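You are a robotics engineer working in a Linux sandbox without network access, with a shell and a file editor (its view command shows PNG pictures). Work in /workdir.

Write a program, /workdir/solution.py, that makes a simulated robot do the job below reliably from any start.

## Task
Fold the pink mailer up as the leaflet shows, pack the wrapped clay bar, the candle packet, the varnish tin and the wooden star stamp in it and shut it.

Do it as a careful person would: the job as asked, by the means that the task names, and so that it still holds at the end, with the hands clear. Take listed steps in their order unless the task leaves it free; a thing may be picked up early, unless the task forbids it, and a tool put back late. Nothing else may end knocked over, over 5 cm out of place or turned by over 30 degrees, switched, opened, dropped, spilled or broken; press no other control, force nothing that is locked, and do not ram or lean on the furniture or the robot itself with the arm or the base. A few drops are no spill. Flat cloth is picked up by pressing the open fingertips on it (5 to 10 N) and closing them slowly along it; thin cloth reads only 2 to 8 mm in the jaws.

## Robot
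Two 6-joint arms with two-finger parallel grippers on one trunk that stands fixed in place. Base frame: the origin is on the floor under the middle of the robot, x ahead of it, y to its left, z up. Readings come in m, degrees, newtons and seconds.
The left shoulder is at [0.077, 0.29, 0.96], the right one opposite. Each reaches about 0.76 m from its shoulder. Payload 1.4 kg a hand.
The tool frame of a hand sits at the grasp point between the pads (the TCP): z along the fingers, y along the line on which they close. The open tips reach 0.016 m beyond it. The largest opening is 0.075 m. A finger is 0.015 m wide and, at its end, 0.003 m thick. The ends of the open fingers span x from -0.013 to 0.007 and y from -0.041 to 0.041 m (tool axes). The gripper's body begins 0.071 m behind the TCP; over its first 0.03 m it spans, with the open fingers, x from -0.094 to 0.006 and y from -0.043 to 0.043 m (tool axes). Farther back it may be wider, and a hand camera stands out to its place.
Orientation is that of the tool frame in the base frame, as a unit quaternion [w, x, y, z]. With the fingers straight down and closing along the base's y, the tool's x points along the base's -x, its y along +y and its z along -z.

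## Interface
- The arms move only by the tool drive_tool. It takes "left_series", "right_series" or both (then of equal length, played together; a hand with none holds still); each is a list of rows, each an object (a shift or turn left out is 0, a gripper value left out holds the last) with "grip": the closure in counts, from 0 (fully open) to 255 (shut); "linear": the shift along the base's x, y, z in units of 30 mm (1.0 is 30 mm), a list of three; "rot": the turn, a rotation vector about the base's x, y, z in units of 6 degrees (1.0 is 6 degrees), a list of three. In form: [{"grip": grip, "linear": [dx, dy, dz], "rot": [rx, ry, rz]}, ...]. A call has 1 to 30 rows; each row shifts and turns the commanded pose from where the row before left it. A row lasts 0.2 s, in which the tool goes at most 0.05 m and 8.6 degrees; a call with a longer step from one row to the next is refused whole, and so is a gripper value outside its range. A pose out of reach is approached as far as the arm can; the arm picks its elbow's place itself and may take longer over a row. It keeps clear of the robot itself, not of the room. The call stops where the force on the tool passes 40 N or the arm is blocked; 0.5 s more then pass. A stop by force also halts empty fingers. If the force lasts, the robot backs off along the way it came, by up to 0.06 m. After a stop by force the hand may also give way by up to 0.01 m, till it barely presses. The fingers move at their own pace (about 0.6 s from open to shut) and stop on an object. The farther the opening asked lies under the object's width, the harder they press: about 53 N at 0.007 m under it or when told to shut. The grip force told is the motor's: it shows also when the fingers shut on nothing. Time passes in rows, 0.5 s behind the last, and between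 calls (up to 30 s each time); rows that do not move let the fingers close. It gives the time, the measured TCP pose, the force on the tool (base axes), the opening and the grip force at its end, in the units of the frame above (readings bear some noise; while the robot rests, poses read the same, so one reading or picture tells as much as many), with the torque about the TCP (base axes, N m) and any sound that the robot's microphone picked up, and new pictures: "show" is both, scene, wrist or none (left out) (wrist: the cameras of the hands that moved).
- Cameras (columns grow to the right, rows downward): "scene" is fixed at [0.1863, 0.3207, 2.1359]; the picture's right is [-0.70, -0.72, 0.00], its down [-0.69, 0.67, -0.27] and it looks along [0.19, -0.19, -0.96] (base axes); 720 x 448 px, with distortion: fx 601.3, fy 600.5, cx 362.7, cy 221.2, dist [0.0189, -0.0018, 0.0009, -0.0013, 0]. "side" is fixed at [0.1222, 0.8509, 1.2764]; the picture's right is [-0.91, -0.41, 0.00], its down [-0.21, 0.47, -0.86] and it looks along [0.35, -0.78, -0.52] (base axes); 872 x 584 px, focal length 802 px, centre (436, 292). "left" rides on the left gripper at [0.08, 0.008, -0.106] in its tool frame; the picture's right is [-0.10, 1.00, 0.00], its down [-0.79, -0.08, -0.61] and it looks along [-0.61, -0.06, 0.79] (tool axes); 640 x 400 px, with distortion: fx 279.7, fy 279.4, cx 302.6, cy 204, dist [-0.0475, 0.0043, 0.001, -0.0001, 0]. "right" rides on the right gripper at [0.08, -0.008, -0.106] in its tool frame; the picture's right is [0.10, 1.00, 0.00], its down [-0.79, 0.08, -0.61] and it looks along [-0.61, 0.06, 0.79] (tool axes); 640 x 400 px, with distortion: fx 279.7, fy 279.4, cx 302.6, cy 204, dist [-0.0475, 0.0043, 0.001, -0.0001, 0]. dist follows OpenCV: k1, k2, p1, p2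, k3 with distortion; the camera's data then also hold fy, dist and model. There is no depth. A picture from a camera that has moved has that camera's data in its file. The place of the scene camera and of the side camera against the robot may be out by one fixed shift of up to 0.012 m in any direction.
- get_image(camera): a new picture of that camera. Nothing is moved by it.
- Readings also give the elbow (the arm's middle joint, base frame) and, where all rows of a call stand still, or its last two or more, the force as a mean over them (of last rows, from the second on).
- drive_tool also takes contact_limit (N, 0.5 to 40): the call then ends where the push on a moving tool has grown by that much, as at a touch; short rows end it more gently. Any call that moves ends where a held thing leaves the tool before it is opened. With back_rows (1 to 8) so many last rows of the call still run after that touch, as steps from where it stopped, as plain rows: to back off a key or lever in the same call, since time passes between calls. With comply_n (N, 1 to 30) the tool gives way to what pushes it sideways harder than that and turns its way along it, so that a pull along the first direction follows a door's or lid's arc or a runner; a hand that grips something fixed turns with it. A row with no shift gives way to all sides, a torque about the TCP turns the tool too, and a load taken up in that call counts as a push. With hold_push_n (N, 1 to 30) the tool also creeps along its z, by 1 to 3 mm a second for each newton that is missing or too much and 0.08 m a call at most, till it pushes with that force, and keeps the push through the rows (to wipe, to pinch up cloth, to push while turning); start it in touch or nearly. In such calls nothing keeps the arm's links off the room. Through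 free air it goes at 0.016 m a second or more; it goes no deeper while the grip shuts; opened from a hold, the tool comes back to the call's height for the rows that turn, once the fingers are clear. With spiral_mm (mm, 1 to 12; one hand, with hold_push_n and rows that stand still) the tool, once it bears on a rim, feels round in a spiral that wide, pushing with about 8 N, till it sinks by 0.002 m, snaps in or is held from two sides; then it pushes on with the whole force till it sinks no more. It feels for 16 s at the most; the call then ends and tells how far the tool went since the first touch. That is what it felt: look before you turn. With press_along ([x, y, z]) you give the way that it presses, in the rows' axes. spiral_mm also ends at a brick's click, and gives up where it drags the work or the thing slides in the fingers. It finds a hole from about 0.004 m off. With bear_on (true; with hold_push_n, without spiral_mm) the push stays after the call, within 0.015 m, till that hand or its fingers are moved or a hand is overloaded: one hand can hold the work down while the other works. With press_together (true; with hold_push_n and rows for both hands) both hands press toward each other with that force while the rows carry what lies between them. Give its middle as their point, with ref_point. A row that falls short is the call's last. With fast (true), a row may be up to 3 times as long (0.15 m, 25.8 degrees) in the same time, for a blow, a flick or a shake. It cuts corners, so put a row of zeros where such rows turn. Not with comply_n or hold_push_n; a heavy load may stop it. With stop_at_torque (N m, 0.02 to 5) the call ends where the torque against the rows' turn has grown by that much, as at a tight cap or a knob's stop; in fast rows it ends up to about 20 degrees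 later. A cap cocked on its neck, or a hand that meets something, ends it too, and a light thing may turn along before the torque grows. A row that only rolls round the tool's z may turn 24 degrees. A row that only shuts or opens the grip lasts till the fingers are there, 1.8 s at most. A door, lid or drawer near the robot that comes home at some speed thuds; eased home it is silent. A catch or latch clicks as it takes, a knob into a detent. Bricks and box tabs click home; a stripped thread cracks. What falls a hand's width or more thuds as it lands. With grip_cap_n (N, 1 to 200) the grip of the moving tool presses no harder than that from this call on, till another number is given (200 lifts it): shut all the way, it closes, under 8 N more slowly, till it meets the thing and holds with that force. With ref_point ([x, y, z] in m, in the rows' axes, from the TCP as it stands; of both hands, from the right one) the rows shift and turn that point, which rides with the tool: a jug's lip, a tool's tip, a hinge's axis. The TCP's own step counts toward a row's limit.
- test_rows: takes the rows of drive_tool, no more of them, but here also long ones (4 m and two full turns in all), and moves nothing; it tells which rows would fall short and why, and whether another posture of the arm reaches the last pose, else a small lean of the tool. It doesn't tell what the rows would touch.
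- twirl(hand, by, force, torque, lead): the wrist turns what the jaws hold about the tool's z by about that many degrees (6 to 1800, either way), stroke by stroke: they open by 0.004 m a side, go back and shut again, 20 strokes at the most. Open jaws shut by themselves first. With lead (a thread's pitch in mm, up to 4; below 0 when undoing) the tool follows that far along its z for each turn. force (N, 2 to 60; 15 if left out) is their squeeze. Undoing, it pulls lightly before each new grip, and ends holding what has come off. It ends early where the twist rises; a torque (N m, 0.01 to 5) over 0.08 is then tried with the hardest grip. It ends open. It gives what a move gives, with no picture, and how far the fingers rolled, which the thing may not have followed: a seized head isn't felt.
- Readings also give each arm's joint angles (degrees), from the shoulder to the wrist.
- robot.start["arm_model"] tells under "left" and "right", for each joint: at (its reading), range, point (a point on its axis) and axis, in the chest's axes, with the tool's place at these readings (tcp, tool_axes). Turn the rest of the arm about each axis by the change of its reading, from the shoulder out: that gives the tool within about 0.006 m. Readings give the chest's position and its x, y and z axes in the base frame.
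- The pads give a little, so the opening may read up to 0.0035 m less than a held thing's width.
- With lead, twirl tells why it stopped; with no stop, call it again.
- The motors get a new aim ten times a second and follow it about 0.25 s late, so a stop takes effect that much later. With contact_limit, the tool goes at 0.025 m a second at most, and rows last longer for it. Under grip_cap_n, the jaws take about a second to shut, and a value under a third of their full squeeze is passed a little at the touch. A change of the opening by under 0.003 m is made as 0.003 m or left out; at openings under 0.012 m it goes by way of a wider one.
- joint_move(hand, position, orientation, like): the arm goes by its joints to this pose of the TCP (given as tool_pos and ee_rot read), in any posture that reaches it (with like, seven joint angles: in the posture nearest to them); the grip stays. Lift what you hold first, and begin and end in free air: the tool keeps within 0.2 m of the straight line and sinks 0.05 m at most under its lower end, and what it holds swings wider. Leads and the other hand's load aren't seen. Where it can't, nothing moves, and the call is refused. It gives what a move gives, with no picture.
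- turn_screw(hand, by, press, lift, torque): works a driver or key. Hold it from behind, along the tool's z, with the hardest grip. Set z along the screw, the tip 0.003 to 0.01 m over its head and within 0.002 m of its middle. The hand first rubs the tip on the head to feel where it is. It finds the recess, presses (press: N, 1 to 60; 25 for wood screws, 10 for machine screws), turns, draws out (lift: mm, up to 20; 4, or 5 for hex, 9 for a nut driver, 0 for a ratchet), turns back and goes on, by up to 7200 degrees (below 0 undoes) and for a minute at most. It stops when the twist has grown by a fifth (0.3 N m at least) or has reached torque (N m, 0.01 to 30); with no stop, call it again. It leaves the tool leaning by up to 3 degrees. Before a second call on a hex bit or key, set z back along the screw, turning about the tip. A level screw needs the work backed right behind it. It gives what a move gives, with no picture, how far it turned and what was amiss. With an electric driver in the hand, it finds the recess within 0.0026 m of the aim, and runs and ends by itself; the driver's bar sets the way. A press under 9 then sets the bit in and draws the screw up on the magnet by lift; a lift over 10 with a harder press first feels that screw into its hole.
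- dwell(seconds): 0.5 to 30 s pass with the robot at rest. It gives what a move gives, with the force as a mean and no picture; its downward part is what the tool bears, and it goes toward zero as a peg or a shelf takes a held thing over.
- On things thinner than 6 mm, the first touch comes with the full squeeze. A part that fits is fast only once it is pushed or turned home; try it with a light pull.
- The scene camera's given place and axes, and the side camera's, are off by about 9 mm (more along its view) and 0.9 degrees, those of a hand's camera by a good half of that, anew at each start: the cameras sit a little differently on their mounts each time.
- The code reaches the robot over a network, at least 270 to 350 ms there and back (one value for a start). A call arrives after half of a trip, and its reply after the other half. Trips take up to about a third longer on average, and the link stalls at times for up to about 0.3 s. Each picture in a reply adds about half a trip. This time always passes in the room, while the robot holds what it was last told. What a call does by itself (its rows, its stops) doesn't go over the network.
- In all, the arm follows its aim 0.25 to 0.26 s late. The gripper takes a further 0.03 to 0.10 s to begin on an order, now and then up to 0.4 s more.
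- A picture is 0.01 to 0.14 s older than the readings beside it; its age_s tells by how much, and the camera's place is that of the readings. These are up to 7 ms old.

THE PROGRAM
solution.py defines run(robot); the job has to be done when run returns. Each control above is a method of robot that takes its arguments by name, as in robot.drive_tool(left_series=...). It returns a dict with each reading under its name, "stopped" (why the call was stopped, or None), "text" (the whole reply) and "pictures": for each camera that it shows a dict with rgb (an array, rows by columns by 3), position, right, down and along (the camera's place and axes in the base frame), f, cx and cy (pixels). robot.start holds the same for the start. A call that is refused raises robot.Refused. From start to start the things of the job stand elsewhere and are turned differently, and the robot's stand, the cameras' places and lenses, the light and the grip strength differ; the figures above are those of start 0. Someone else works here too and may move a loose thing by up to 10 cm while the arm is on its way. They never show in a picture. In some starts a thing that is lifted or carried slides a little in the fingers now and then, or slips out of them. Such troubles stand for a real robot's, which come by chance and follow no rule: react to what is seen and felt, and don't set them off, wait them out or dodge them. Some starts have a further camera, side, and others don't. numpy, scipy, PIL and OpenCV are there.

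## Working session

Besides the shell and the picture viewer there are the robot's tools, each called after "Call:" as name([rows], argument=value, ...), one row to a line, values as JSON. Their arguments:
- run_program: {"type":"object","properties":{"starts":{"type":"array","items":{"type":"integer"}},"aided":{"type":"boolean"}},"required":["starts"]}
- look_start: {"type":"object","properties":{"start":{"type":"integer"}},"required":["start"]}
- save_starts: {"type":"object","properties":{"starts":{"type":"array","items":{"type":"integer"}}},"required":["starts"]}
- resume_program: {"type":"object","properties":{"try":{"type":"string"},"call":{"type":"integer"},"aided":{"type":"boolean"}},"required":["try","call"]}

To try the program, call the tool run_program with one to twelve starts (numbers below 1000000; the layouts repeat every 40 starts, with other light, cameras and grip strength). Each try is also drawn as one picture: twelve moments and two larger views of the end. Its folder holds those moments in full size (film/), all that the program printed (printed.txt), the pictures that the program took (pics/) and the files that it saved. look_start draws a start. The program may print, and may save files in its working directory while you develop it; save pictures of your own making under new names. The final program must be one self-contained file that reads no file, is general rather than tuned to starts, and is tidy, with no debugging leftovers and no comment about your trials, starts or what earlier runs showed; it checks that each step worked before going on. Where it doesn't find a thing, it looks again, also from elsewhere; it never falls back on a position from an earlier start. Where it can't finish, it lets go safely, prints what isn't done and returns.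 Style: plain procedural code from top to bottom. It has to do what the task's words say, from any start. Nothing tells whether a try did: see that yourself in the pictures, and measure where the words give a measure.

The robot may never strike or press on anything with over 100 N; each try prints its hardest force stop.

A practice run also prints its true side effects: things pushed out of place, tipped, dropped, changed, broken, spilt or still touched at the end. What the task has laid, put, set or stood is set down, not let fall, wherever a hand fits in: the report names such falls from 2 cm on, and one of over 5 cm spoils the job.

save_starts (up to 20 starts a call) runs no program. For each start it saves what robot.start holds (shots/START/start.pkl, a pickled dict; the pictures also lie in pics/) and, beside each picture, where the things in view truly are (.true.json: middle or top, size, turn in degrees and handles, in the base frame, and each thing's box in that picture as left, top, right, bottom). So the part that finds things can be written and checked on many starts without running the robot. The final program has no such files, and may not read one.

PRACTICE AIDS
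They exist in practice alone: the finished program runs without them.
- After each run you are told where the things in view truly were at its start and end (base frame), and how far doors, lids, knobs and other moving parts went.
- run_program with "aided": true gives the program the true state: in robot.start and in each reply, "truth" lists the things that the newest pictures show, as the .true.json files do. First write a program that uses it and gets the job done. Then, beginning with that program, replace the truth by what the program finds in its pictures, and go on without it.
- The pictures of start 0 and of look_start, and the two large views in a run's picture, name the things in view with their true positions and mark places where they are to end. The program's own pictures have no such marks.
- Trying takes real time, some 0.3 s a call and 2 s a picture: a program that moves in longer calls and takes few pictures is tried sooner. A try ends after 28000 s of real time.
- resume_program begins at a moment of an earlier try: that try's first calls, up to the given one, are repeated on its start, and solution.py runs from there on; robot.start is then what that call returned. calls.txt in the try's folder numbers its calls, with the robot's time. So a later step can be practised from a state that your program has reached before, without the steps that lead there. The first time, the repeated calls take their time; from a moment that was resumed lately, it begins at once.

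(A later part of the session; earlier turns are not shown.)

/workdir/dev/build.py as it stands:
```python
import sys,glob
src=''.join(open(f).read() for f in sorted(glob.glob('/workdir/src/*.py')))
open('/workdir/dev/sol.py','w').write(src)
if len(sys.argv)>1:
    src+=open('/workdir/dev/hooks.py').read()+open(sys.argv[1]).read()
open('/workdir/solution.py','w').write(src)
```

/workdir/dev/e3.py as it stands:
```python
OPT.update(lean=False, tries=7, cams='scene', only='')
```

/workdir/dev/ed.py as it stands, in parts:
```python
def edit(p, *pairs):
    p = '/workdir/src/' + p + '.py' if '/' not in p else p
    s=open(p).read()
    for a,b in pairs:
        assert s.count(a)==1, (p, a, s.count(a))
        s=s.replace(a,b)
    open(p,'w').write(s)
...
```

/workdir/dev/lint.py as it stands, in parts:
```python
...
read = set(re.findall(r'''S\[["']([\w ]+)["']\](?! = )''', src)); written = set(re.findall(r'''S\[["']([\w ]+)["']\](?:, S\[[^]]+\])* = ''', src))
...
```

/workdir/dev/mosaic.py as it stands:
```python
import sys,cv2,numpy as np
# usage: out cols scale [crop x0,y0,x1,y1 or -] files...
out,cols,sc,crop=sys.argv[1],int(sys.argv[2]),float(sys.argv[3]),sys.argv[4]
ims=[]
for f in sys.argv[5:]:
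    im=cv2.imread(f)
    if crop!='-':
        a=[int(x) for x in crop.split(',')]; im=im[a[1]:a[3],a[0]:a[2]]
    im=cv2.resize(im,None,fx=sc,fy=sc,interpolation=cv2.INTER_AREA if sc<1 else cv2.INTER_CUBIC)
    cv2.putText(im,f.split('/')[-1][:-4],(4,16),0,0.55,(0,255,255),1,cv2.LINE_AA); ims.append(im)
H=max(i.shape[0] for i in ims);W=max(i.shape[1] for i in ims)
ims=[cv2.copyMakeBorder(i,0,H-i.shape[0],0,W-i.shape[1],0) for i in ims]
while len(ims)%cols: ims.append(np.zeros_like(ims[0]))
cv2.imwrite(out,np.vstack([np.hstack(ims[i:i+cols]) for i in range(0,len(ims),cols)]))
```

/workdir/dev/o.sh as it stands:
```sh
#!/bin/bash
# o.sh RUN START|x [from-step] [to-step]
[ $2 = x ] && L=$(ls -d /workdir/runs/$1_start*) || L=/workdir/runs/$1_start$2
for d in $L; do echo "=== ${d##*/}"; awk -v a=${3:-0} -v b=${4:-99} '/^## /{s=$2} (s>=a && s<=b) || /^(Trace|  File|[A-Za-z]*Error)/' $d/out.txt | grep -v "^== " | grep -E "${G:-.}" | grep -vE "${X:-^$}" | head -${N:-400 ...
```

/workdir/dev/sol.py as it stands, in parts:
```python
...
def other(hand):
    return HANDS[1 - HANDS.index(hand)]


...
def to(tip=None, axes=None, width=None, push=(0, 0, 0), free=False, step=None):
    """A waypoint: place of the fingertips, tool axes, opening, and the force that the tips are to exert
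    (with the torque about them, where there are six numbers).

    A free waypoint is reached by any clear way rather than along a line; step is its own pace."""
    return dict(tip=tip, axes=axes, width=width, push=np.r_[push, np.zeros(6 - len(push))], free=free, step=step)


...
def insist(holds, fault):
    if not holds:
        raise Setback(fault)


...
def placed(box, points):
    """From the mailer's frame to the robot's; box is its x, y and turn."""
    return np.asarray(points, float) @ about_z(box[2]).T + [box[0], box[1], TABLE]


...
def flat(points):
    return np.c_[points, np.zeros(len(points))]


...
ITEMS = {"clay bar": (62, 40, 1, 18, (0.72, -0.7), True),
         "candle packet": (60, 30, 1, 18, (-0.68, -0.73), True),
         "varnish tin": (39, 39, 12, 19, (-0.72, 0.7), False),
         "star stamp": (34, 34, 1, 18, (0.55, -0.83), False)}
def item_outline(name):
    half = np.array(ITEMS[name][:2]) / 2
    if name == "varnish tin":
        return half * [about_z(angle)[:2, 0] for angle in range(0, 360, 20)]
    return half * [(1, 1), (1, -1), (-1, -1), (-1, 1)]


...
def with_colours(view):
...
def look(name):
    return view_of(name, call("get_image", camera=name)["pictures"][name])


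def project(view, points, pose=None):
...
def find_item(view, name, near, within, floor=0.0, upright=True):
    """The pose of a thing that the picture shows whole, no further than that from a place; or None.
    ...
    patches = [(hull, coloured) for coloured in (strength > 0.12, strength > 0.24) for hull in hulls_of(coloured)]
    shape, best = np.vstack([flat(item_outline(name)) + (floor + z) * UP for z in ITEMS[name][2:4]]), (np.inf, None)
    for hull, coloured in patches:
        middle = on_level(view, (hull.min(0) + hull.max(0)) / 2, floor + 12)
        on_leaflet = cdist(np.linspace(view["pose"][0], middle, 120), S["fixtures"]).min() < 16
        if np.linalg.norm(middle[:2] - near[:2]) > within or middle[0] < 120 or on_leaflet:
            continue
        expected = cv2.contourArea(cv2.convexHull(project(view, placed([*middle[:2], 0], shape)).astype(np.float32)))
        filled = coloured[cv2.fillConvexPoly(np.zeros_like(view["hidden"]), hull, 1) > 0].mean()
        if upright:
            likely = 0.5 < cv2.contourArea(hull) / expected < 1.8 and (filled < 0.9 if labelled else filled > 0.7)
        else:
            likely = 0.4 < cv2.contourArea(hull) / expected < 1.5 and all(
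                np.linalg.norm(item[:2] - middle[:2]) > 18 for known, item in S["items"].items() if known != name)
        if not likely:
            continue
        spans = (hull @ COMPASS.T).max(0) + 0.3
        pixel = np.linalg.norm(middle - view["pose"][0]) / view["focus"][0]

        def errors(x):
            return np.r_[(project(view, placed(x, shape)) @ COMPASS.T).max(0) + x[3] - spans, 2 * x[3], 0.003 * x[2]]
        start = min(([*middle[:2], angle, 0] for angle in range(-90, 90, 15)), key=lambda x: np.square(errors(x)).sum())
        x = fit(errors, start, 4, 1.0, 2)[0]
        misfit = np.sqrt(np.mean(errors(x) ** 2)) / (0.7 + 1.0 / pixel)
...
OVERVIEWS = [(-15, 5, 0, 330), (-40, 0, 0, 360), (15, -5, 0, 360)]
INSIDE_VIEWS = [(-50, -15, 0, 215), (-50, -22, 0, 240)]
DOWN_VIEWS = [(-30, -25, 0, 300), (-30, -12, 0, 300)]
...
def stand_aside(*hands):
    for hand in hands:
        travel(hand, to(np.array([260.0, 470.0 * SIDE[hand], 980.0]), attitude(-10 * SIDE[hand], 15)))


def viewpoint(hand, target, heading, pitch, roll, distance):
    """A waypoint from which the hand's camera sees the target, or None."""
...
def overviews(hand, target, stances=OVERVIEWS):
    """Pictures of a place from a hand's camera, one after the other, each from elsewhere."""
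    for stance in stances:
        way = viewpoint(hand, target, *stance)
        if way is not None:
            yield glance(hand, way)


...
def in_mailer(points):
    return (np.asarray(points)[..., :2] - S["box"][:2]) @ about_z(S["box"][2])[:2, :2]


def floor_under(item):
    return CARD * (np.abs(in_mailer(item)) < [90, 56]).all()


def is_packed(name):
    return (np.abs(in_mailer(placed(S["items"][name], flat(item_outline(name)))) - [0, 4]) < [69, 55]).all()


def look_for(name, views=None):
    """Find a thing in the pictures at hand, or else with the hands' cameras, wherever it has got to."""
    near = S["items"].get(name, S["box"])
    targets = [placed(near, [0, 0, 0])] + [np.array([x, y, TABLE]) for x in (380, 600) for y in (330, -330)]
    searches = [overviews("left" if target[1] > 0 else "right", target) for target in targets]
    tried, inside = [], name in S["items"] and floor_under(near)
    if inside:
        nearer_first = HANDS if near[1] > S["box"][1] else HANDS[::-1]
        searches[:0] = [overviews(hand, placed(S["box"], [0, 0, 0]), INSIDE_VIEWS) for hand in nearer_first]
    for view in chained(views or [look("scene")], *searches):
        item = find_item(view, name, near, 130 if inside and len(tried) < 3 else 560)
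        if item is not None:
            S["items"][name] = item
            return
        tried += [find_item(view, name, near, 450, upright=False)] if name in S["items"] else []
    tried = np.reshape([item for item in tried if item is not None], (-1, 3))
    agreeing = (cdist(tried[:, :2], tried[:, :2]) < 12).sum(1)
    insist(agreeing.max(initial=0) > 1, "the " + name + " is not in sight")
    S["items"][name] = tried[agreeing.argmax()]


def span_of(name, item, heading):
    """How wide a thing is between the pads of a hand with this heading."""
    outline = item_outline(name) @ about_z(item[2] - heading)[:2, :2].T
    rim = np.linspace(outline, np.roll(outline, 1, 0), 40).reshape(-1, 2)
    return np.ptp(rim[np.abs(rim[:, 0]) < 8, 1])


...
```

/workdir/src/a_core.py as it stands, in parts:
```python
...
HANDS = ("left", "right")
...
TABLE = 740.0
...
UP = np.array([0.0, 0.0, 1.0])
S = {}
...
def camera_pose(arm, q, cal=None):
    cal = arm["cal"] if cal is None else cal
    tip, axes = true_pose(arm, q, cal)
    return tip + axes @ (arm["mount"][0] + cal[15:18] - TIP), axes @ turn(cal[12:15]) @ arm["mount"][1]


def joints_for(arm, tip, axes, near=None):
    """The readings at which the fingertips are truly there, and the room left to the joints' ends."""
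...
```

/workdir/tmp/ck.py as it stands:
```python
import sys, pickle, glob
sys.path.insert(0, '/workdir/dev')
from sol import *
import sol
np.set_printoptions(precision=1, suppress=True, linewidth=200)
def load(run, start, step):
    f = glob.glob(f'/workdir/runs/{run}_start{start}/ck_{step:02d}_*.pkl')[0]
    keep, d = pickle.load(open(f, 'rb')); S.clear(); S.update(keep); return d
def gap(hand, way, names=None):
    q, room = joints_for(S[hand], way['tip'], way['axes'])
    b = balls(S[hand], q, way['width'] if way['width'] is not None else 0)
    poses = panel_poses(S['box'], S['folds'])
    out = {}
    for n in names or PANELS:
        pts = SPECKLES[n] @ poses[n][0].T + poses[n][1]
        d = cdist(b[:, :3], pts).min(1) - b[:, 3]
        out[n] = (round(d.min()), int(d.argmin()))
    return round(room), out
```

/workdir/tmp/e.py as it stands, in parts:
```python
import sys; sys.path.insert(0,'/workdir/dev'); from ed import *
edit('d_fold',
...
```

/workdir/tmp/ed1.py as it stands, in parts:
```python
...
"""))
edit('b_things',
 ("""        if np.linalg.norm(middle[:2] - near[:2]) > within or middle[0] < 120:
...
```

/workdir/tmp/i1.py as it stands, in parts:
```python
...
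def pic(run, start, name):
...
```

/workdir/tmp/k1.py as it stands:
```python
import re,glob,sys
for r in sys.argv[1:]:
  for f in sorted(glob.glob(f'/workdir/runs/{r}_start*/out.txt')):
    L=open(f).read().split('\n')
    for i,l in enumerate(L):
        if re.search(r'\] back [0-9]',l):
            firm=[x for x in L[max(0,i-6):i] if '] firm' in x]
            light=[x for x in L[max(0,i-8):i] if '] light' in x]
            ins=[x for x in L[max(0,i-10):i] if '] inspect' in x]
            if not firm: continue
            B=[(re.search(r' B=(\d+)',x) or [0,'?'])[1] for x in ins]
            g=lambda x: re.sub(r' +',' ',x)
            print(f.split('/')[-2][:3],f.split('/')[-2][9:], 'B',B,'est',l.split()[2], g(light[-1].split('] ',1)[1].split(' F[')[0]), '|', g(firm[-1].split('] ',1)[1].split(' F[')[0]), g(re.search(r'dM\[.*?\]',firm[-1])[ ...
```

```bash
cd /workdir; python3 dev/mosaic.py tmp/a.png 2 1.1 0,0,640,400 runs/099_start230/pics/{495_left,505_left,533_right,539_right}.png
```

```text
(no output)
```

View /workdir/tmp/a.png

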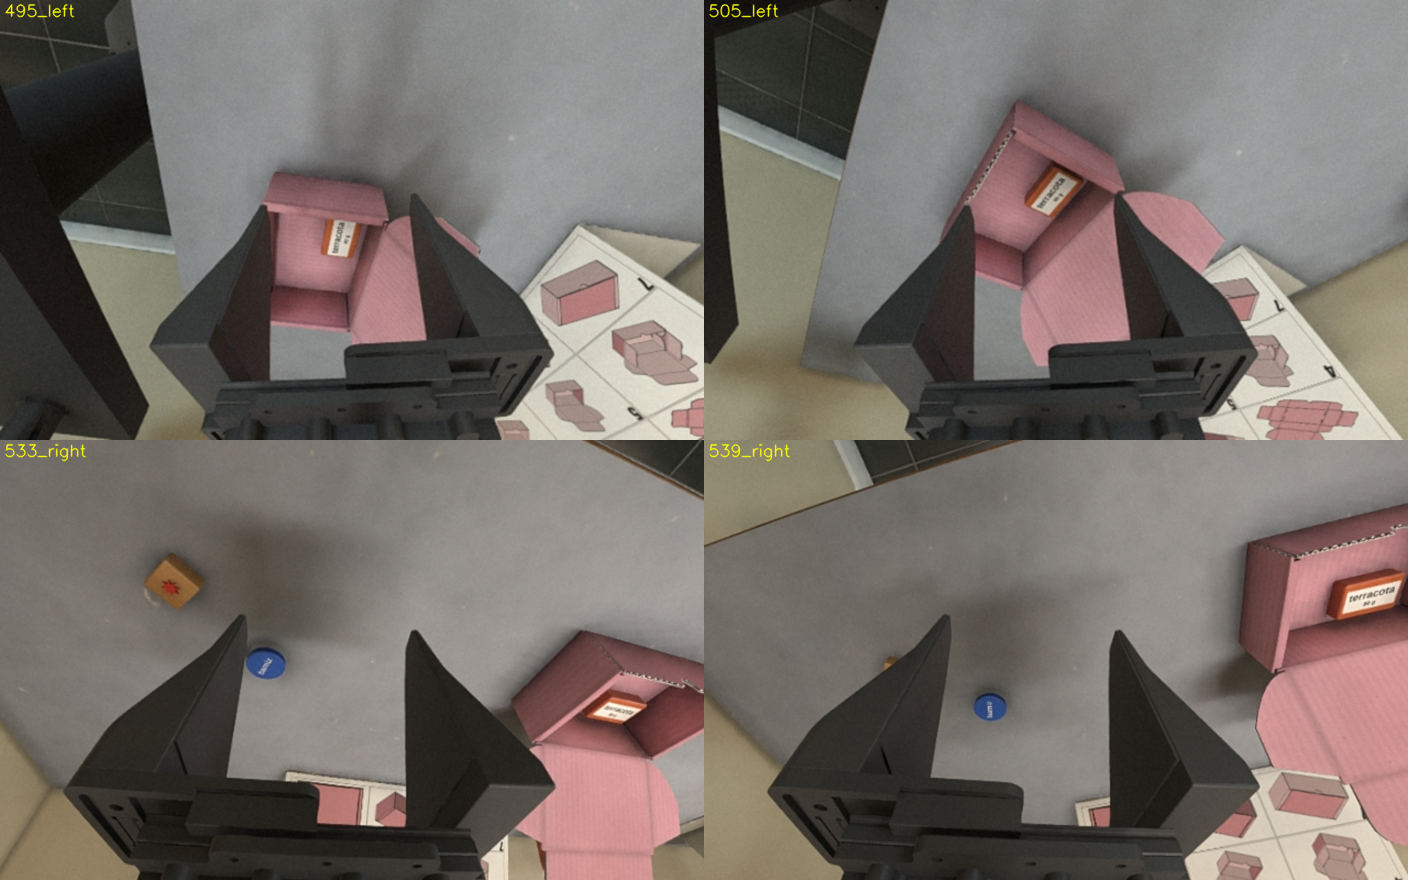

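```bash
cd /workdir; export OMP_NUM_THREADS=1 OPENBLAS_NUM_THREADS=1; cat > tmp/i2.py <<'E'
import sys; sys.path.insert(0,'/workdir/tmp')
from i1 import *
def unpack(p):
    v=dict(p); v['rgb']=cv2.imdecode(p['png'],1)[:,:,::-1]; v['hidden']=cv2.imdecode(p['hid'],0); return with_colours(v)
def stats(v,name,item,floor=0):
    shape=np.vstack([flat(item_outline(name))+(floor+z)*UP for z in ITEMS[name][2:4]])
    hull=cv2.convexHull(project(v,placed(item,shape)).astype(np.int32))
    m=cv2.fillConvexPoly(np.zeros_like(v['hidden']),hull,1)>0
    st=v['tint']@np.array(ITEMS[name][4]); c=m&(st>0.12)
    return np.array([np.mean(v['grey'][m]), np.mean(v['grey'][c]), np.percentile(st[m],90)*100])
if __name__=='__main__':
    out={}
    for f in sorted(glob.glob('/workdir/runs/09[6-9]_*/v_*_item.pkl')):
        d=pickle.load(open(f,'rb'))
        if d['item'] is None or d['truth'] is None: continue
        name=d['args'][0]; out.setdefault(name,[]).append(stats(unpack(d['view']),name,d['item']))
    for n,o in out.items(): print(n,len(o),np.nanpercentile(o,[0,3,50,100],axis=0).T.round().tolist())
    load('099',230,11); S['items']['clay bar']=near=np.array([453.4,26.6,89.8])
    for n in ['495_left','519_right','551_right','557_right','543_left','608_right','615_scene','509_scene','496_scene','507_scene','492_left']:
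        v=pic('099',230,n); r=find_item(v,'clay bar',near,560)
        r=find_item(v,'clay bar',near,450,upright=False) if r is None else r
        print(n,r,stats(v,'clay bar',r))
E
python3 tmp/i2.py
cat > tmp/i3.py <<'E'
import sys; sys.path.insert(0,'/workdir/tmp')
from ck import *
for run,start in (('099',230),('099',221),('099',225),('098',213)):
    load(run,start,15)
    print(start,S['box'])
    for st in [(-50,-15,0,215),(-50,-22,0,240),(-50,-15,0,240),(-30,-15,0,230),(-30,-25,0,240),(-50,-8,0,230)]:
        o=''
        for name in ITEMS:
            for hand in HANDS:
                t=placed(S['items'][name],[0,0,0]); w=viewpoint(hand,t,*st)
                if w is None: o+=' --  '; continue
                q=joints_for(S[hand],w['tip'],w['axes'])[0]; p,a=camera_pose(S[hand],q)
                pts=placed(S['items'][name],np.vstack([flat(item_outline(name))+z*UP for z in (4,21)]))
                up=pts+(p-pts)*((TABLE+59-pts[:,2])/(p[2]-pts[:,2]))[:,None]
                m=(np.array([81,54])-np.abs(in_mailer(up))).min()
                o+=f' {m:3.0f} '
            o+='|'
        print(st,o)
E
python3 tmp/i3.py
```

```text
candle packet 105 [[78.0, 82.0, 95.0, 121.0], [59.0, 60.0, 70.0, 89.0], [80.0, 85.0, 94.0, 104.0]]
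varnish tin 71 [[47.0, 56.0, 63.0, 85.0], [45.0, 55.0, 62.0, 83.0], [52.0, 57.0, 63.0, 75.0]]
clay bar 107 [[82.0, 89.0, 104.0, 178.0], [70.0, 72.0, 88.0, 130.0], [41.0, 56.0, 79.0, 88.0]]
star stamp 81 [[46.0, 52.0, 67.0, 109.0], [46.0, 52.0, 67.0, 110.0], [56.0, 61.0, 67.0, 75.0]]
495_left [ 609.4 -475.6  -81.6] [32.3 31.3 13.7]
519_right [525.3 -99.6  16.7] [60.8 52.5 18.2]
551_right [526.4 -87.8 -79.1] [55.2 54.3 18. ]
557_right [527.7 -85.5 -17.1] [65.6 64.  19.6]
543_left [527.6  37.5 -63.1] [59.9 62.4 21.7]
608_right [690.6 -32.7  39. ] [38.3 37.3 12.2]
615_scene [427.7 431.2  -8.4] [36.1 34.  14. ]
509_scene [ 220.1 -182.   -46. ] [32.8 27.7 19.7]
496_scene [455.9  28.3 -79.3] [155.9 102.8  29.2]
507_scene [454.4  41.5 -92.1] [108.5  78.4  35.3]
492_left [458.8  19.9 -91.2] [114.4  96.9  74.9]
230 [427.3  -5.8 -89.5]
(-50, -15, 0, 215)  --   --  | --    19 | --   --  |   8  --  |
(-50, -22, 0, 240)   -2  --  |   3   11 | --     2 |   1   10 |
(-50, -15, 0, 240)   -4   22 |   1   19 |  19   -1 |   8    5 |
(-30, -15, 0, 230)   -9  --  |  -4   11 | --    -5 | --    -5 |
(-30, -25, 0, 240)  --   --  | --   --  | --   --  | --    -8 |
(-50, -8, 0, 230)  -18  --  | -19   19 | --   -14 |   8   -9 |
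221 [430.7 -16.  -89.9]
(-50, -15, 0, 215)  --   --  | --    12 | --   --  |   9  --  |
(-50, -22, 0, 240)   -4  --  |  -1    5 | --    -1 |   3    5 |
(-50, -15, 0, 240)   -6   26 |  -3   12 |  23   -4 |  10    2 |
(-30, -15, 0, 230)  -11   33 |  -8    4 | --    -8 | --    -3 |
(-30, -25, 0, 240)  --   --  |  -4  --  | --   --  | --    -6 |
(-50, -8, 0, 230)  -20   28 | -23   12 | --   -17 |  10  -11 |
225 [432.    9.2 -90.1]
(-50, -15, 0, 215)  --   --  | --    18 | --   --  |  10  --  |
(-50, -22, 0, 240)   -4  --  |  -1   10 | --    -3 |   3    2 |
(-50, -15, 0, 240)   -7   28 |  -4   18 |  29   -5 |  10    0 |
(-30, -15, 0, 230)  -11  --  |  -8  --  |  35  -11 | --    -5 |
(-30, -25, 0, 240)  --   --  |  -3  --  | --   --  | --    -4 |
(-50, -8, 0, 230)  -20   30 | -22   18 |  31  -20 |  11  -14 |
213 [438.3   9.9 -88.1]
(-50, -15, 0, 215)  --   --  | --    15 | --   --  |  11  --  |
(-50, -22, 0, 240)   -0  --  |   5    8 | --    -1 | --     4 |
(-50, -15, 0, 240)   -3   22 |   3   15 |  25   -4 |  11    1 |
(-30, -15, 0, 230)   -7   29 |  -2    7 | --    -8 | --    -3 |
(-30, -25, 0, 240)  --   --  | --   --  | --   --  | --    -4 |
(-50, -8, 0, 230)  -16   24 | -17   16 | --   -17 |  12  -18 |
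```

```bash
cd /workdir; grep -n "overviews(" src/*.py; grep -n -A42 "^def travel" src/*.py | cut -d- -f3- ; grep -n -A60 "^def inspect" src/c_survey.py | cut -d- -f2-; sed -n 1,40p dev/shots.py; ls shots | wc -l
```

```text
src/c_survey.py:103:def overviews(hand, target, stances=OVERVIEWS):
src/c_survey.py:119:    for view in chained([look("scene")], *(overviews(hand, np.array([450.0, 0.0, TABLE])) for hand in HANDS)):
src/c_survey.py:190:    for view in overviews(hand, placed(S["box"], [0, 30, 40]), stances):
src/c_things.py:27:    searches = [overviews("left" if target[1] > 0 else "right", target) for target in targets]
src/c_things.py:31:        searches[:0] = [overviews(hand, placed(S["box"], [0, 0, 0]), INSIDE_VIEWS) for hand in nearer_first]
src/f_run.py:16:        views += islice(overviews(hand, np.array([300.0, 430.0 * SIDE[hand], TABLE]), DOWN_VIEWS), 1)
src/a_shape.py:177:def travel(hand, way, show=None):
    """Take a hand to a waypoint through free air."""
    arm = S[hand]
    goal, room = joints_for(arm, way["tip"], way["axes"])
    width = arm["width"] if way["width"] is None else way["width"]
    vias, fault = find_route(hand, goal, max(width, arm["width"])) if room >= 0 else ([], np.inf)
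    insist(fault <= 40, "there is no clear way for the " + hand + " arm")
    rows = joint_steps(arm, [arm["q"], *vias, goal], 45, 8) + [goal] * (2 if show else 1)
    send({hand: [aim_for(arm, q, np.zeros(6), width) for q in rows]}, show)


def is_free(hand, way, around, margin=8.0):
    """Whether the arm reaches a waypoint with room to spare, and without touching anything there."""
    q, room = joints_for(S[hand], way["tip"], way["axes"])
    return room > 5 and (clearances(S[hand], q, way["width"], around) > [margin, 15, -4, 6]).all()


def back_off():
    """Set down what is carried, let go of the card, and take both hands out of it."""
    near = [hand for hand in HANDS if clearances(S[hand], S[hand]["q"], S[hand]["width"], surroundings(hand))[[0, 2]].min() < 40
            or S[hand]["width"] < 5 and opening(hand) > 0.9]
    for hand in HANDS:
        with suppress(Setback):
            if hand not in near:
                stand_aside(hand)
    for hand in near:
        with suppress(Setback):
            if S["load"] and opening(hand) > 20 and S[hand]["width"] == 0:
                drive(hand, to(np.r_[tip_meant(hand)[0][:2], TABLE + S["load"][1][2] + CARD]), step=6, rest=2)
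            drive(hand, to(), rest=1)
        with suppress(Setback):
            S[hand]["width"] = np.clip(opening(hand) + 12, 36, OPEN)
            send({hand: [S[hand]["sent"] + (S[hand]["width"],)] * 4}, grip_cap_n=200)
    S.update(holder=None, load=None)
    for (back, up), hand in product(((45, 0), (25, 25), (0, 30), (45, 0)), near[:]):
        with suppress(Setback):
            if hand in near:
                tip, axes = tip_meant(hand)
                clear = -back * axes[:, 2] + up * UP
                drive(hand, [to(tip + 1.6 * clear), to(tip + 2 * clear + 30 * UP)], step=12)
                near.remove(hand)
185:def inspect(hand, *doubtful, stances=OVERVIEWS, seek=True):
    """Find the mailer's pose anew with a free hand's camera and the scene camera, and the angles of the doubtful creases.

    These are sought over their whole range, or else only near where they are thought to be."""
    turns = range(-30, 35, 5)
    for view in overviews(hand, placed(S["box"], [0, 30, 40]), stances):
        views = [look("scene"), view]
        seen = recognise(views, doubtful, turns, seek)
        seen = note('inspect', views, doubtful, seen)
        if seen:
            S["box"] = seen[0]
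            S["folds"].update({name: seen[1][name] for name in doubtful})
            return views
        turns = range(-180, 180, 6)
    raise Setback("the mailer is not as it was left")


def check_unmoved():
    views, folds = [look("scene")], S["folds"]
    best = search_mailer(views[0], folds, S["box"], range(-30, 35, 10))
    note('unmoved', disagreement(views, S["box"], folds) - disagreement(views, best, folds), best)
    insist(np.linalg.norm(best[:2] - S["box"][:2]) < 25 and abs(wrap(best[2] - S["box"][2])) < 15
           or disagreement(views, S["box"], folds) < disagreement(views, best, folds) + 3000, "the mailer has been moved")
import sys,json,glob; sys.path.insert(0,'/workdir')
from dev.scan import *
def truth(s):
    T={}
    for f in glob.glob(f'/workdir/shots/{s}/pics/*.true.json'):
        d=json.load(open(f)); d=d if isinstance(d,list) else d.get('things',d)
        for t in d: T[t['name']]=t
    return T
def pose(t): return np.array([t['centre'][0]*1000,t['centre'][1]*1000,t['yaw']])
def shot(s):
    st=pickle.load(open(f'/workdir/shots/{s}/start.pkl','rb')); T=truth(s)
    class R: start=st
    set_up_arms(R)
    v=view_of('scene',st['pictures']['scene']); box=pose(T['pink mailer'])
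    r=fit_camera(v,box,(24,16,10,6,3,3),np.array([1,1,1,12,12,12.]))
    if r: v['pose']=r[0]
    return v,T,r is not None
40
```

```bash
cd /workdir; export OMP_NUM_THREADS=1 OPENBLAS_NUM_THREADS=1; cp -r src src_ctx17; cat > tmp/i4.py <<'E'
import sys,os; sys.path.insert(0,'/workdir/tmp')
from i2 import *
def chroma(v,name,item,floor=0):
    shape=np.vstack([flat(item_outline(name))+(floor+z)*UP for z in ITEMS[name][2:4]])
    hull=cv2.convexHull(project(v,placed(item,shape)).astype(np.int32))
    m=cv2.fillConvexPoly(np.zeros_like(v['hidden']),hull,1)>0
    st=v['tint']@np.array(ITEMS[name][4])*(v['grey']>22); st*=st>0.85*np.linalg.norm(v['tint'],axis=2)
    return np.percentile((st*v['grey'])[m],90)
load('099',230,11); S['items']['clay bar']=near=np.array([453.4,26.6,89.8])
for n in ['495_left','519_right','551_right','557_right','543_left','608_right','615_scene','509_scene','496_scene','507_scene','492_left']:
    v=pic('099',230,n); r=find_item(v,'clay bar',near,560)
    r=find_item(v,'clay bar',near,450,upright=False) if r is None else r
    print(n,r,chroma(v,'clay bar',r).round())
out={}
for f in sorted(glob.glob('/workdir/runs/09[3-9]_*/v_*_item.pkl')):
    d=pickle.load(open(f,'rb'))
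    if d['item'] is None or d['truth'] is None: continue
    name=d['args'][0]; out.setdefault(name,[]).append(chroma(unpack(d['view']),name,d['item']))
for n,o in out.items(): print('hand',n,len(o),np.sort(o)[:5])
out={}
for f in sorted(glob.glob('/workdir/runs/09[3-9]_*/v_*_inspect.pkl')):
    d=pickle.load(open(f,'rb'))
    if d['step'] not in (11,16) or d['step']==16 and 'lid' in d['doubtful'] and d['folds'].get('tuck',0)>20: continue
    v=unpack(d['views'][0]); S['items']=d['items']; S['fixtures']=np.zeros((1,3))
    for name,near in d['items'].items():
        r=find_item(v,name,near,20)
        if r is not None: out.setdefault((name,d['step']),[]).append(chroma(v,name,r))
for n,o in out.items(): print('scene',n,len(o),np.sort(o)[:5])
E
python3 tmp/i4.py
```

```text
495_left [ 609.4 -475.6  -81.6] 4.0
519_right [525.3 -99.6  16.7] 9.0
551_right [526.4 -87.8 -79.1] 9.0
557_right [527.7 -85.5 -17.1] 10.0
543_left [527.6  37.5 -63.1] 8.0
608_right [690.6 -32.7  39. ] 5.0
615_scene [427.7 431.2  -8.4] 5.0
509_scene [ 220.1 -182.   -46. ] 5.0
496_scene [455.9  28.3 -79.3] 22.0
507_scene [454.4  41.5 -92.1] 28.0
492_left [458.8  19.9 -91.2] 62.0
hand clay bar 167 [47.3 47.6 48.8 49.1 49.2]
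hand candle packet 163 [46.9 47.1 47.9 48.6 49.1]
hand varnish tin 106 [28.  30.8 33.5 34.1 34.5]
hand star stamp 119 [34.3 36.  39.5 41.8 42.1]
scene ('candle packet', 11) 40 [39.8 39.8 40.3 47.1 48.6]
scene ('varnish tin', 11) 57 [49.4 49.4 52.  52.5 52.8]
scene ('star stamp', 11) 56 [47.6 48.5 48.6 49.1 52. ]
scene ('clay bar', 11) 31 [17.2 34.6 35.6 40.4 44.8]
scene ('star stamp', 16) 20 [32.7 34.  34.  35.4 36.1]
scene ('varnish tin', 16) 12 [38.  38.4 40.8 40.9 42.9]
scene ('clay bar', 16) 11 [35.7 39.2 41.2 42.9 43.2]
scene ('candle packet', 16) 1 [22.]
```

```bash
cd /workdir; W=230 dev/o.sh 099 222 7 10 | grep -v "^ *$" | cut -c1-230 | tail -75; python3 tmp/k1.py 099
```

```text
=== 099_start222
## 7 fold_ears left
[270] unmoved 437 [0.7 1.1 0 ]
[272] pinch front wall |l [-50 -61 27] e[0 -2 1] F[-1 1 -5] w2.2 | 
[282] unmoved -446 [-1.8 -3.2 0 ]
[284] pinch front wall |r [49 -59 23] e[-1 0 -2] F[0 0 -2] w2.2 | 
[292] inspect v15 err[-0.2 1.3 -0.3] || [422.6 -2.9 -89.4] F=81 B=63 LFE=-5 RFE=-5
[296] ear |l [-54 -51 32] e[4 -9 3] F[2 -1 -4] w0.0 | dM[-1 1 0] F=81 B=63 LFE=172 RFE=-5
[302] ear |l [-60 60 36] e[-2 5 3] F[5 6 -8] w0.0 | dM[-1 1 0] F=81 B=46 LID=-28 LFE=92 LBE=146 RFE=-5
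[307] nudge |l [-80 64 29] e[-4 -1 -1] F[4 -2 -1] w0.0 | dM[-1 1 0] t1 F=81 B=92 LFE=92 LBE=78 RFE=-5
[314] raised |l [-91 -2 96] e[2 -2 4] F[3 1 -1] w0.0 |r [52 -60 22] e[3 -3 -3] F[0 -1 -11] w2.2 | dM[-2 -2 1] F=81 LFE=92 LBE=88 LO=87 LT=6 LI=5 RFE=-5
[319] inspect v16 err[-2.8 0.6 0.1] || [424.7 -3.8 -90.4] F=81 B=67 LFE=92 RFE=-5
## 8 fold_ears right
[327] unmoved 869 [2.1 1.2 0 ]
[329] pinch front wall |l [-57 -58 26] e[1 1 1] F[0 0 -1] w2.2 | 
[336] inspect v17 err[1.2 -2 0.1] || [422.6 -2.9 -90.4] F=81 B=66 LFE=92 LBE=78 LO=42 RFE=-5
[340] ear |r [56 -50 31] e[-2 -8 1] F[-2 -2 -3] w0.0 | dM[2 1 0] F=81 LFE=92 LBE=78 LO=42 RFE=171
[346] ear |r [60 61 36] e[2 5 3] F[-5 6 -8] w0.0 | dM[2 1 0] F=81 B=45 LFE=92 LO=42 RFE=92 RBE=149
[351] nudge |r [80 64 30] e[4 -1 0] F[-3 -2 -1] w0.0 | dM[2 1 0] t1 F=82 B=92 LFE=92 LBE=88 LO=39 RFE=92 RBE=79
[358] raised |r [92 -1 95] e[-1 -1 3] F[-3 2 -1] w0.0 |l [-63 -64 20] e[-3 -5 -5] F[1 1 -14] w2.2 | dM[5 -2 -1] F=81 LFE=92 LBE=77 LO=39 RFE=92 RBE=87 RO=85 RT=6 RI=5
[363] inspect v18 err[-2 -0.5 -0.4] || [425.5 0.2 -89.4] F=81 B=67 LFE=92 LBE=77 LO=39 RFE=92
## 9 lock_side left
[369] inspect v19 err[-2 -0.3 -0.3] || [425.5 0.2 -89.4] F=88 B=67 LFE=92 LBE=77 LO=39 RFE=92
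[376] light g13.9 |r [94 13 25] e[2 -3 -3] F[0 -2 4] w2.5 | 
 ! 377 drive_tool stopped in row 10 (right hand): the force on the tool passed its limit at 40 N 
[385] firm 16 g56.7 |r [91 7 9] e[1 0 5] F[-1 2 -14] w2.2 | dM[1 -2 0] F=88 LFE=92 LBE=78 LO=38 RFE=92 RBE=92 RO=34
[392] inspect v20 err[-2.6 0.1 -0.2] || [425.5 1.2 -89.4] F=88 B=84 RFE=91 RBE=91 RO=34
[392] back 82.6 | 
[400] over |l [-71 -2 34] e[1 -2 -4] F[-1 -1 1] w46.4 | dM[0 -4 0] F=88 LFE=92 LBE=90 LO=90 LT=88 LI=40 RFE=91 RBE=91 RO=34
[403] roll |l [-83 -2 17] e[0 -2 -1] F[0 1 -6] w24.1 | dM[0 -4 0] LFE=92 LBE=90 LO=90 LT=88 LI=75 RFE=91 RBE=91 RO=34
[405] shut |l [-91 -1 17] e[0 -1 -1] F[0 0 -2] w8.3 | dM[0 -4 0] LFE=90 LBE=90 LO=90 LT=69 LI=111 RFE=91 RBE=91 RO=34
[407] light g12.1 |l [-91 -1 18] e[0 -1 0] F[0 -1 3] w9.0 | 
 ! 408 drive_tool heard: click, click
[409] slide g10.7 |l [-91 -1 7] e[0 -1 -7] F[-2 -3 11] w9.4 | dM[1 -4 0] LFE=90 LBE=90 LO=90 LT=82 LI=98 RFE=91 RBE=91 RO=34
[412] seat |l [-91 -7 55] e[-2 -7 -6] F[0 1 -19] w0.0 | dM[1 -5 0] LFE=90 LBE=90 LO=90 LT=86 LI=94 RFE=91 RBE=91 RO=34
[422] inspect v21 err[-1.3 1.8 -0.4] || [423.7 -6.8 -87.4] F=88 B=87 LID=-28 LFE=90 LBE=90 LO=90 LT=85 LI=94
## 10 lock_side right
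[425] unmoved 48 [1.6 -9 0 ]
[434] inspect v22 err[-0.3 -0.8 -0.7] || [423.7 -3.8 -87.4] F=88 B=87 LID=-28 LFE=90 LBE=90 LO=90 LT=85 LI=95
[442] over |r [70 0 35] e[-2 0 -3] F[0 -1 -2] w47.2 | dM[2 0 -1] LFE=90 LBE=90 LO=90 LT=85 LI=95 RFE=91 RBE=90 RO=90 RT=99 RI=26
[445] roll |r [82 3 24] e[-1 3 6] F[-1 2 -14] w24.1 | dM[3 0 -1] LFE=90 LBE=90 LO=90 LT=85 LI=95 RFE=90 RBE=90 RO=90 RT=98 RI=60
[447] shut |r [88 3 24] e[-3 3 6] F[0 1 -6] w8.6 | dM[3 0 -1] LFE=90 LBE=90 LO=90 LT=85 LI=95 RFE=90 RBE=90 RO=90 RT=72 RI=108
[449] light g12.1 |r [88 3 25] e[-2 4 7] F[-1 1 -3] w9.0 | 
 ! 450 drive_tool heard: click, click
[451] slide g9.6 |r [88 4 8] e[-2 4 -6] F[1 -3 9] w9.4 | dM[3 0 -1] t1 LFE=90 LBE=90 LO=90 LT=86 LI=95 RFE=90 RBE=90 RO=90 RT=86 RI=95
[454] seat |r [94 -2 59] e[5 -2 -2] F[0 0 -21] w0.0 | dM[3 0 -1] LFE=90 LBE=90 LO=90 LT=86 LI=95 RFE=90 RBE=90 RO=90 RT=91 RI=90
[465] inspect v23 err[0.3 -1.9 -0.2] || [423.6 -1.8 -87.4] F=89 B=89 LID=-28 RFE=90 RBE=90 RO=90 RT=90 RI=90
099 218 B ['67', '67', '89'] est 86.8 light g15.3 |r [91 17 29] e[-1 2 0] | firm 12 g59.8 |r [89 6 6] e[-1 -1 2] dM[0 0 0] []
099 219 B ['68', '68', '86'] est 84.9 light g14.2 |r [91 15 27] e[ 0 -1 -1] | firm 5 g57.5 |r [88 4 7] e[-2 -3 4] dM[-1 -3 0] []
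099 220 B ['67', '67', '86'] est 84.8 light g13.0 |r [90 16 27] e[-2 0 0] | firm 12 g51.8 |r [88 3 4] e[-3 -4 0] dM[2 1 0] []
099 221 B ['69', '69', '90'] est 88.0 light g15.1 |r [90 16 28] e[-2 1 1] | firm 12 g60.3 |r [89 7 7] e[-1 1 3] dM[ 0 -1 0] []
099 222 B ['67', '67', '84'] est 82.6 light g13.9 |r [94 13 25] e[ 2 -3 -3] | firm 16 g56.7 |r [91 7 9] e[1 0 5] dM[ 1 -2 0] STOP
099 223 B ['68', '68', '89'] est 87.5 light g14.3 |l [-91 15 27] e[-1 0 0] | firm 5 g55.9 |l [-91 7 7] e[-1 0 3] dM[2 0 0] []
099 225 B ['69', '69', '87'] est 84.9 light g13.8 |l [-91 16 26] e[ 0 0 -1] | firm 8 g53.6 |l [-90 6 7] e[0 0 4] dM[0 0 0] []
099 226 B ['69', '69', '89'] est 87.4 light g14.5 |r [89 18 28] e[-2 4 -2] | firm 5 g57.7 |r [87 7 4] e[-4 0 0] dM[ 2 -1 1] []
099 227 B ['68', '68', '88'] est 86.3 light g11.9 |l [-91 15 26] e[ 0 0 -3] | firm 5 g50.2 |l [-88 5 5] e[ 2 -2 1] dM[-1 0 0] []
099 228 B ['69', '69', '88'] est 86.7 light g13.6 |l [-90 18 27] e[ 2 3 -1] | firm 8 g52.4 |l [-91 10 8] e[0 3 5] dM[-1 0 -1] []
099 229 B ['69', '68', '88'] est 85.7 light g12.6 |r [91 17 28] e[0 1 2] | firm 8 g50.2 |r [91 6 6] e[ 1 -1 2] dM[ 1 -1 0] []
099 230 B ['69', '69', '87'] est 85.7 light g13.2 |r [89 14 25] e[-1 -2 -3] | firm 5 g51.7 |r [89 6 6] e[-1 -1 2] dM[0 0 0] []
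```

```bash
cd /workdir; export OMP_NUM_THREADS=1 OPENBLAS_NUM_THREADS=1; python3 - <<'E'
import sys; sys.path.insert(0,'/workdir/dev')
from ed import *
edit('b_things',
('''        filled = coloured[cv2.fillConvexPoly(np.zeros_like(view["hidden"]), hull, 1) > 0].mean()
''','''        patch = cv2.fillConvexPoly(np.zeros_like(view["hidden"]), hull, 1) > 0
        filled, vivid = coloured[patch].mean(), np.percentile(strength[patch] * view["grey"][patch], 90) > 13
'''),
('''        if not likely:
''','''        if not (likely and vivid):
'''))
edit('c_survey',
('INSIDE_VIEWS = [(-50, -15, 0, 215), (-50, -22, 0, 240)]','INSIDE_VIEWS = [(-50, -15, 0, 240), (-50, -22, 0, 240)]'))
s=open('src/c_things.py').read()
a=s.index('def look_for('); b=s.index('def span_of(')
s=s[:a]+'''def search_with(hand, target, stances=OVERVIEWS):
    stand_aside(other(hand))
    yield from overviews(hand, target, stances)


def look_for(name, views=None):
    """Find a thing in the pictures at hand, or else with the hands' cameras, wherever it has got to.

    The walls may hide part of a packed thing; it is enough to see the rest where it was laid."""
    near, known = S["items"].get(name, S["box"]), name in S["items"]
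    inside, tried = known and floor_under(near), []
    targets = [placed(near, [0, 0, 0])] + [np.array([x, y, TABLE]) for x in (380, 600) for y in (330, -330)]
    searches = [search_with("left" if target[1] > 0 else "right", target) for target in targets]
    for hand in HANDS if near[1] > S["box"][1] else HANDS[::-1]:
        searches.insert(0 if inside else 1, search_with(hand, placed(near if inside else S["box"], [0, 0, 0]), INSIDE_VIEWS))
    for count, view in enumerate(chained(views or [look("scene")], *searches)):
        item = find_item(view, name, near, 130 if inside and count < 4 else 560)
        if item is not None:
            S["items"][name] = item
            return
        item = find_item(view, name, near, 450, upright=False) if known else None
        if item is not None:
            if is_packed(name) and np.linalg.norm(item[:2] - near[:2]) < 12:
                return
            tried.append(item)
    tried = np.reshape(tried, (-1, 3))
    agreeing = (cdist(tried[:, :2], tried[:, :2]) < 12).sum(1)
    insist(agreeing.max(initial=0) > 1, "the " + name + " is not in sight")
    S["items"][name] = tried[agreeing.argmax()]


'''+s[b:]
open('src/c_things.py','w').write(s)
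E
python3 dev/tidy.py; python3 dev/lint.py; cp solution.py dev/sol.py; python3 tmp/i1.py; grep -n "sol.py" dev/*.py | head -5
for s in 220 226 229; do W=200 dev/o.sh 099 $s 5 5 | grep -B3 -A3 "passed its"; done; grep -n -A48 "^def slide_blank" src/d_fold.py | cut -d- -f2-
```

```text
2238 lines
unused local None in run
never used: ['run']
keys read, never written: set() written, never read: set()
491_left.png None None [459.   19.4 -90.3] 
492_left.png None None [458.8  19.9 -91.2] 
494_left.png None None [456.1  14.1 -91.4] 
495_left.png None None [456.1  15.8 -91.7] 
496_scene.png None None [455.9  28.3 -79.3] 
504_left.png [458.3  25.8 -91.4] [458.3  25.8 -91.4] [458.3  25.8 -91.4] [317.5 174.8]
505_left.png [457.1  26.5 -90.1] [457.1  26.5 -90.1] [457.1  26.5 -90.1] [317.  174.2]
506_left.png [457.6  26.4 -90.1] [457.6  26.4 -90.1] [457.6  26.4 -90.1] [317.1 174.3]
507_scene.png None None [454.4  41.5 -92.1] 
514_right.png None None [460.4  43.4  72.6] 
515_right.png None None [459.8  45.8  72.9] 
516_right.png None None [460.6  41.8  71.6] 
517_right.png None None [451.9  16.5  76.5] 
529_left.png None None [465.6  12.4  -3.7] 
530_left.png None None [465.6  12.3  -3.5] 
532_right.png None None [454.6  29.4 -89.2] 
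533_right.png None None [454.4  28.9 -88.7] 
538_right.png None None [452.   25.5 -90.2] 
539_right.png None None [452.2  25.7 -90.5] 
554_right.png None None [458.6  29.5 -95.9] 
555_right.png None None [458.9  34.9  79.8] 
571_right.png None None [450.7  14.3  89.4] 
583_left.png None None [465.8  12.2  -3.6] 
584_left.png None None [465.6  12.3  -3.4] 
586_right.png None None [455.1  30.  -89.5] 
587_right.png None None [454.9  29.7 -90.3] 
592_right.png None None [451.4  25.5 -90.2] 
593_right.png None None [451.2  25.9 -90.1] 
611_right.png None None [459.6  12.7 -85.5] 
623_left.png [458.   26.  -90.5] [458.   26.  -90.5] [458.   26.  -90.5] [317.1 177. ]
624_left.png [457.1  26.2 -90.3] [457.1  26.2 -90.3] [457.1  26.2 -90.3] [315.4 173.7]
625_left.png [456.8  26.6 -89.7] [456.8  26.6 -89.7] [456.8  26.6 -89.7] [315.3 173.7]
dev/build.py:3:open('/workdir/dev/sol.py','w').write(src)
dev/dry.py:4:G = {'__name__': 'x'}; exec(compile(open('/workdir/dev/sol.py').read(), 'sol.py', 'exec'), G)
dev/dry.py:18:    return '>'.join([f'{f.name}:{f.lineno}' for f in traceback.extract_stack() if f.filename == 'sol.py' and f.name not in ('move', 'drive', 'send', 'run', 'persist')][-n:])
dev/dry.py:115:        at = '>'.join([f'{f.name}:{f.lineno}' for f in traceback.extract_stack() if f.filename == 'sol.py' and f.name not in ('move', 'drive', 'send', 'run', 'persist', 'plan_leg', 'leg_length', '<genexpr>', '<listcomp>', 'travel')][-2:])
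## 5 lay_blank
[138] inspect v9 err[0.1 2.7 0.1] || [391.9 -93.6 -99.8] 
[146] inspect v10 err[-2.3 2.1 0.2] || [368.4 -52.3 -122.8] 
 ! 149 drive_tool stopped in row 25 (left hand): the force on the tool passed its limit at 40 N 
[155] inspect v11 err[-1.8 2.3 -0.8] || [374.7 32.6 -159.8] 
[164] inspect v12 err[-1.9 1.8 -0.1] || [418 58 -172.8] 
[173] inspect v13 err[-1.5 2.1 -0.6] || [427.1 60.9 -174.8] 
=== 099_start226
## 5 lay_blank
[120] inspect v7 err[0 1.3 0.1] || [371.3 -62.7 -104.3] 
 ! 123 drive_tool stopped in row 22 (left hand): the force on the tool passed its limit at 40 N 
[129] inspect v8 err[-2.4 0.6 0.3] || [360.4 -31.6 -123.3] 
[138] inspect v9 err[-1.1 0.3 -0.2] || [412.9 50.1 -169.3] 
[145] inspect v10 err[-1.7 0.2 -0.4] || [425.9 60 -174.3] 
## 5 lay_blank
[119] inspect v7 err[0.6 2.3 -0.1] || [255.6 -202.2 -100.6] 
[129] inspect v8 err[0.5 1.2 -0.2] || [252 -111.2 -118.6] 
 ! 132 drive_tool stopped in row 16 (left hand): the force on the tool passed its limit at 40 N 
 ! 133 drive_tool stopped in row 5 (left hand): the force on the tool passed its limit at 40 N 
Setback: a move was cut short: stopped in row 5 (left hand): the force on the tool passed its limit at 40 N 
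 at lay_blank:2191>slide_blank:1528>cut_short:323
[134] setback |l [-248 25 4] e[0 0 0] F[0 0 0] w0.0 |r [61 235 5] e[0 0 0] F[0 0 -1] w0.0 | dM[20 6 8] 
[148] inspect v9 err[2.4 2.6 0.8] || [252.9 -100.2 -127.6] 
123:def slide_blank(goal):
    """Press on the blank with both hands and carry it toward a pose, by one stroke."""
    change = change_to(goal)
    change /= np.ceil(max(abs(change[2]) / 65, 0.01))
    for share in ([1, 1, 1], [0.5, 0.5, 0.5], [0.5, 0.5, 0], [0.25, 0.25, 0.25]):
        poses = poses_between(S["box"], change * share, 7)
        pair = pressing_pair(poses)
        if pair:
            break
    insist(pair, "the hands cannot both reach the blank")
    ways = {}
    for hand, path in zip(HANDS, pair):
        axes = at_ease(hand, path)
        drag = [2.6 * unit(b - a + 1e-6) - 7 * UP for a, b in zip(path, path[1:])]
        ways[hand] = ([touch(path[0] + 60 * UP, axes, free=True), touch(path[0] + 8 * UP, axes), touch(path[0], axes, -UP, step=2.5),
                       touch(path[0], axes, -7 * UP), touch(path[0], axes, drag[0])]
                      + [touch(p, axes, f) for p, f in zip(path[1:], drag)]
                      + [touch(path[-1], axes, -4 * UP), touch(path[-1] + 6 * UP, axes), touch(path[-1] + 70 * UP, axes)])
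    if clearances(S["left"], joints_for(S["left"], ways["left"][0]["tip"], ways["left"][0]["axes"])[0], 0, surroundings("left"))[1] < 20:
        stand_aside("right")
    move(**ways, step=14)
    S["box"] = S["box"] + 0.85 * (poses[-1] - S["box"])


# ---------------------------------------------------------------- the front and back walls

def hold_down(hand, spot, axes):
    drive(hand, [touch(spot + 80 * UP, axes, free=True), touch(spot + 8 * UP, axes), touch(spot, axes, -UP, step=2.5),
                 touch(spot, axes, -18 * UP)], step=20)


def scoop(hand, edge, outward, width=50.0):
    """Get a finger under the cut edge of a long flat flap; gives the means to place that finger, or None.

    One corner of the pad lifts the edge by friction. The finger then rocks about that corner till its
    other corner hangs below the card, leans back and slips in."""
    lengthwise = np.cross(outward, UP)
    side = np.sign(lengthwise[0])

    def finger(point, pitch, lean, push=(0, 0, 0), skew=0.0, **manner):
        axes = turn(-lean * lengthwise) @ attitude(bearing(side * lengthwise) - side * skew, pitch)
        return touch(point, axes, push, np.array([-7.0, side * width / 2, 0.0]), width, **manner)
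    start, press = edge + 8 * outward, -4 * outward
    drive(hand, [finger(start + 40 * UP, -2, 10, skew=16, free=True), finger(start + 8 * UP, -2, 10, skew=16),
                 finger(start, -2, 10, -UP, 16, step=2), finger(edge - outward, -2, 10, press - UP, 16, step=1.5),
                 finger(edge - outward, -2, 10, press - 7 * UP, 16)])
    edge = edge + (np.clip(astray(hand) @ outward, -5, 5) - 1) * outward
    rep('seat', hand)
    top = edge + 24 * UP - 1.5 * outward
```

```bash
cd /workdir; export OMP_NUM_THREADS=1 OPENBLAS_NUM_THREADS=1; python3 dev/build.py dev/e3.py; timeout 300 python3 dev/dry.py 30 2>&1 | tail -8
```

```text
     lag lock_side:1958>seat_side:1899 -112.1 left
     lag lock_side:1938>hold_by_side:1918 -65.2 left
     lag fold_lid_flaps:2051>bend_tuck:2004 -65.8 right
     lag fold_lid_flaps:2051>bend_tuck:2006 -61.1 right
     lag fold_lid_flaps:2051>bend_tuck:2007 -66.3 right
     lag shut_lid:2147>prop:2080 -105.4 left
     lag shut_lid:2149>guide_tuck_in:2129 -58.6 right
     lag shut_lid:2150>press_lid:2137 -71.7 right
```

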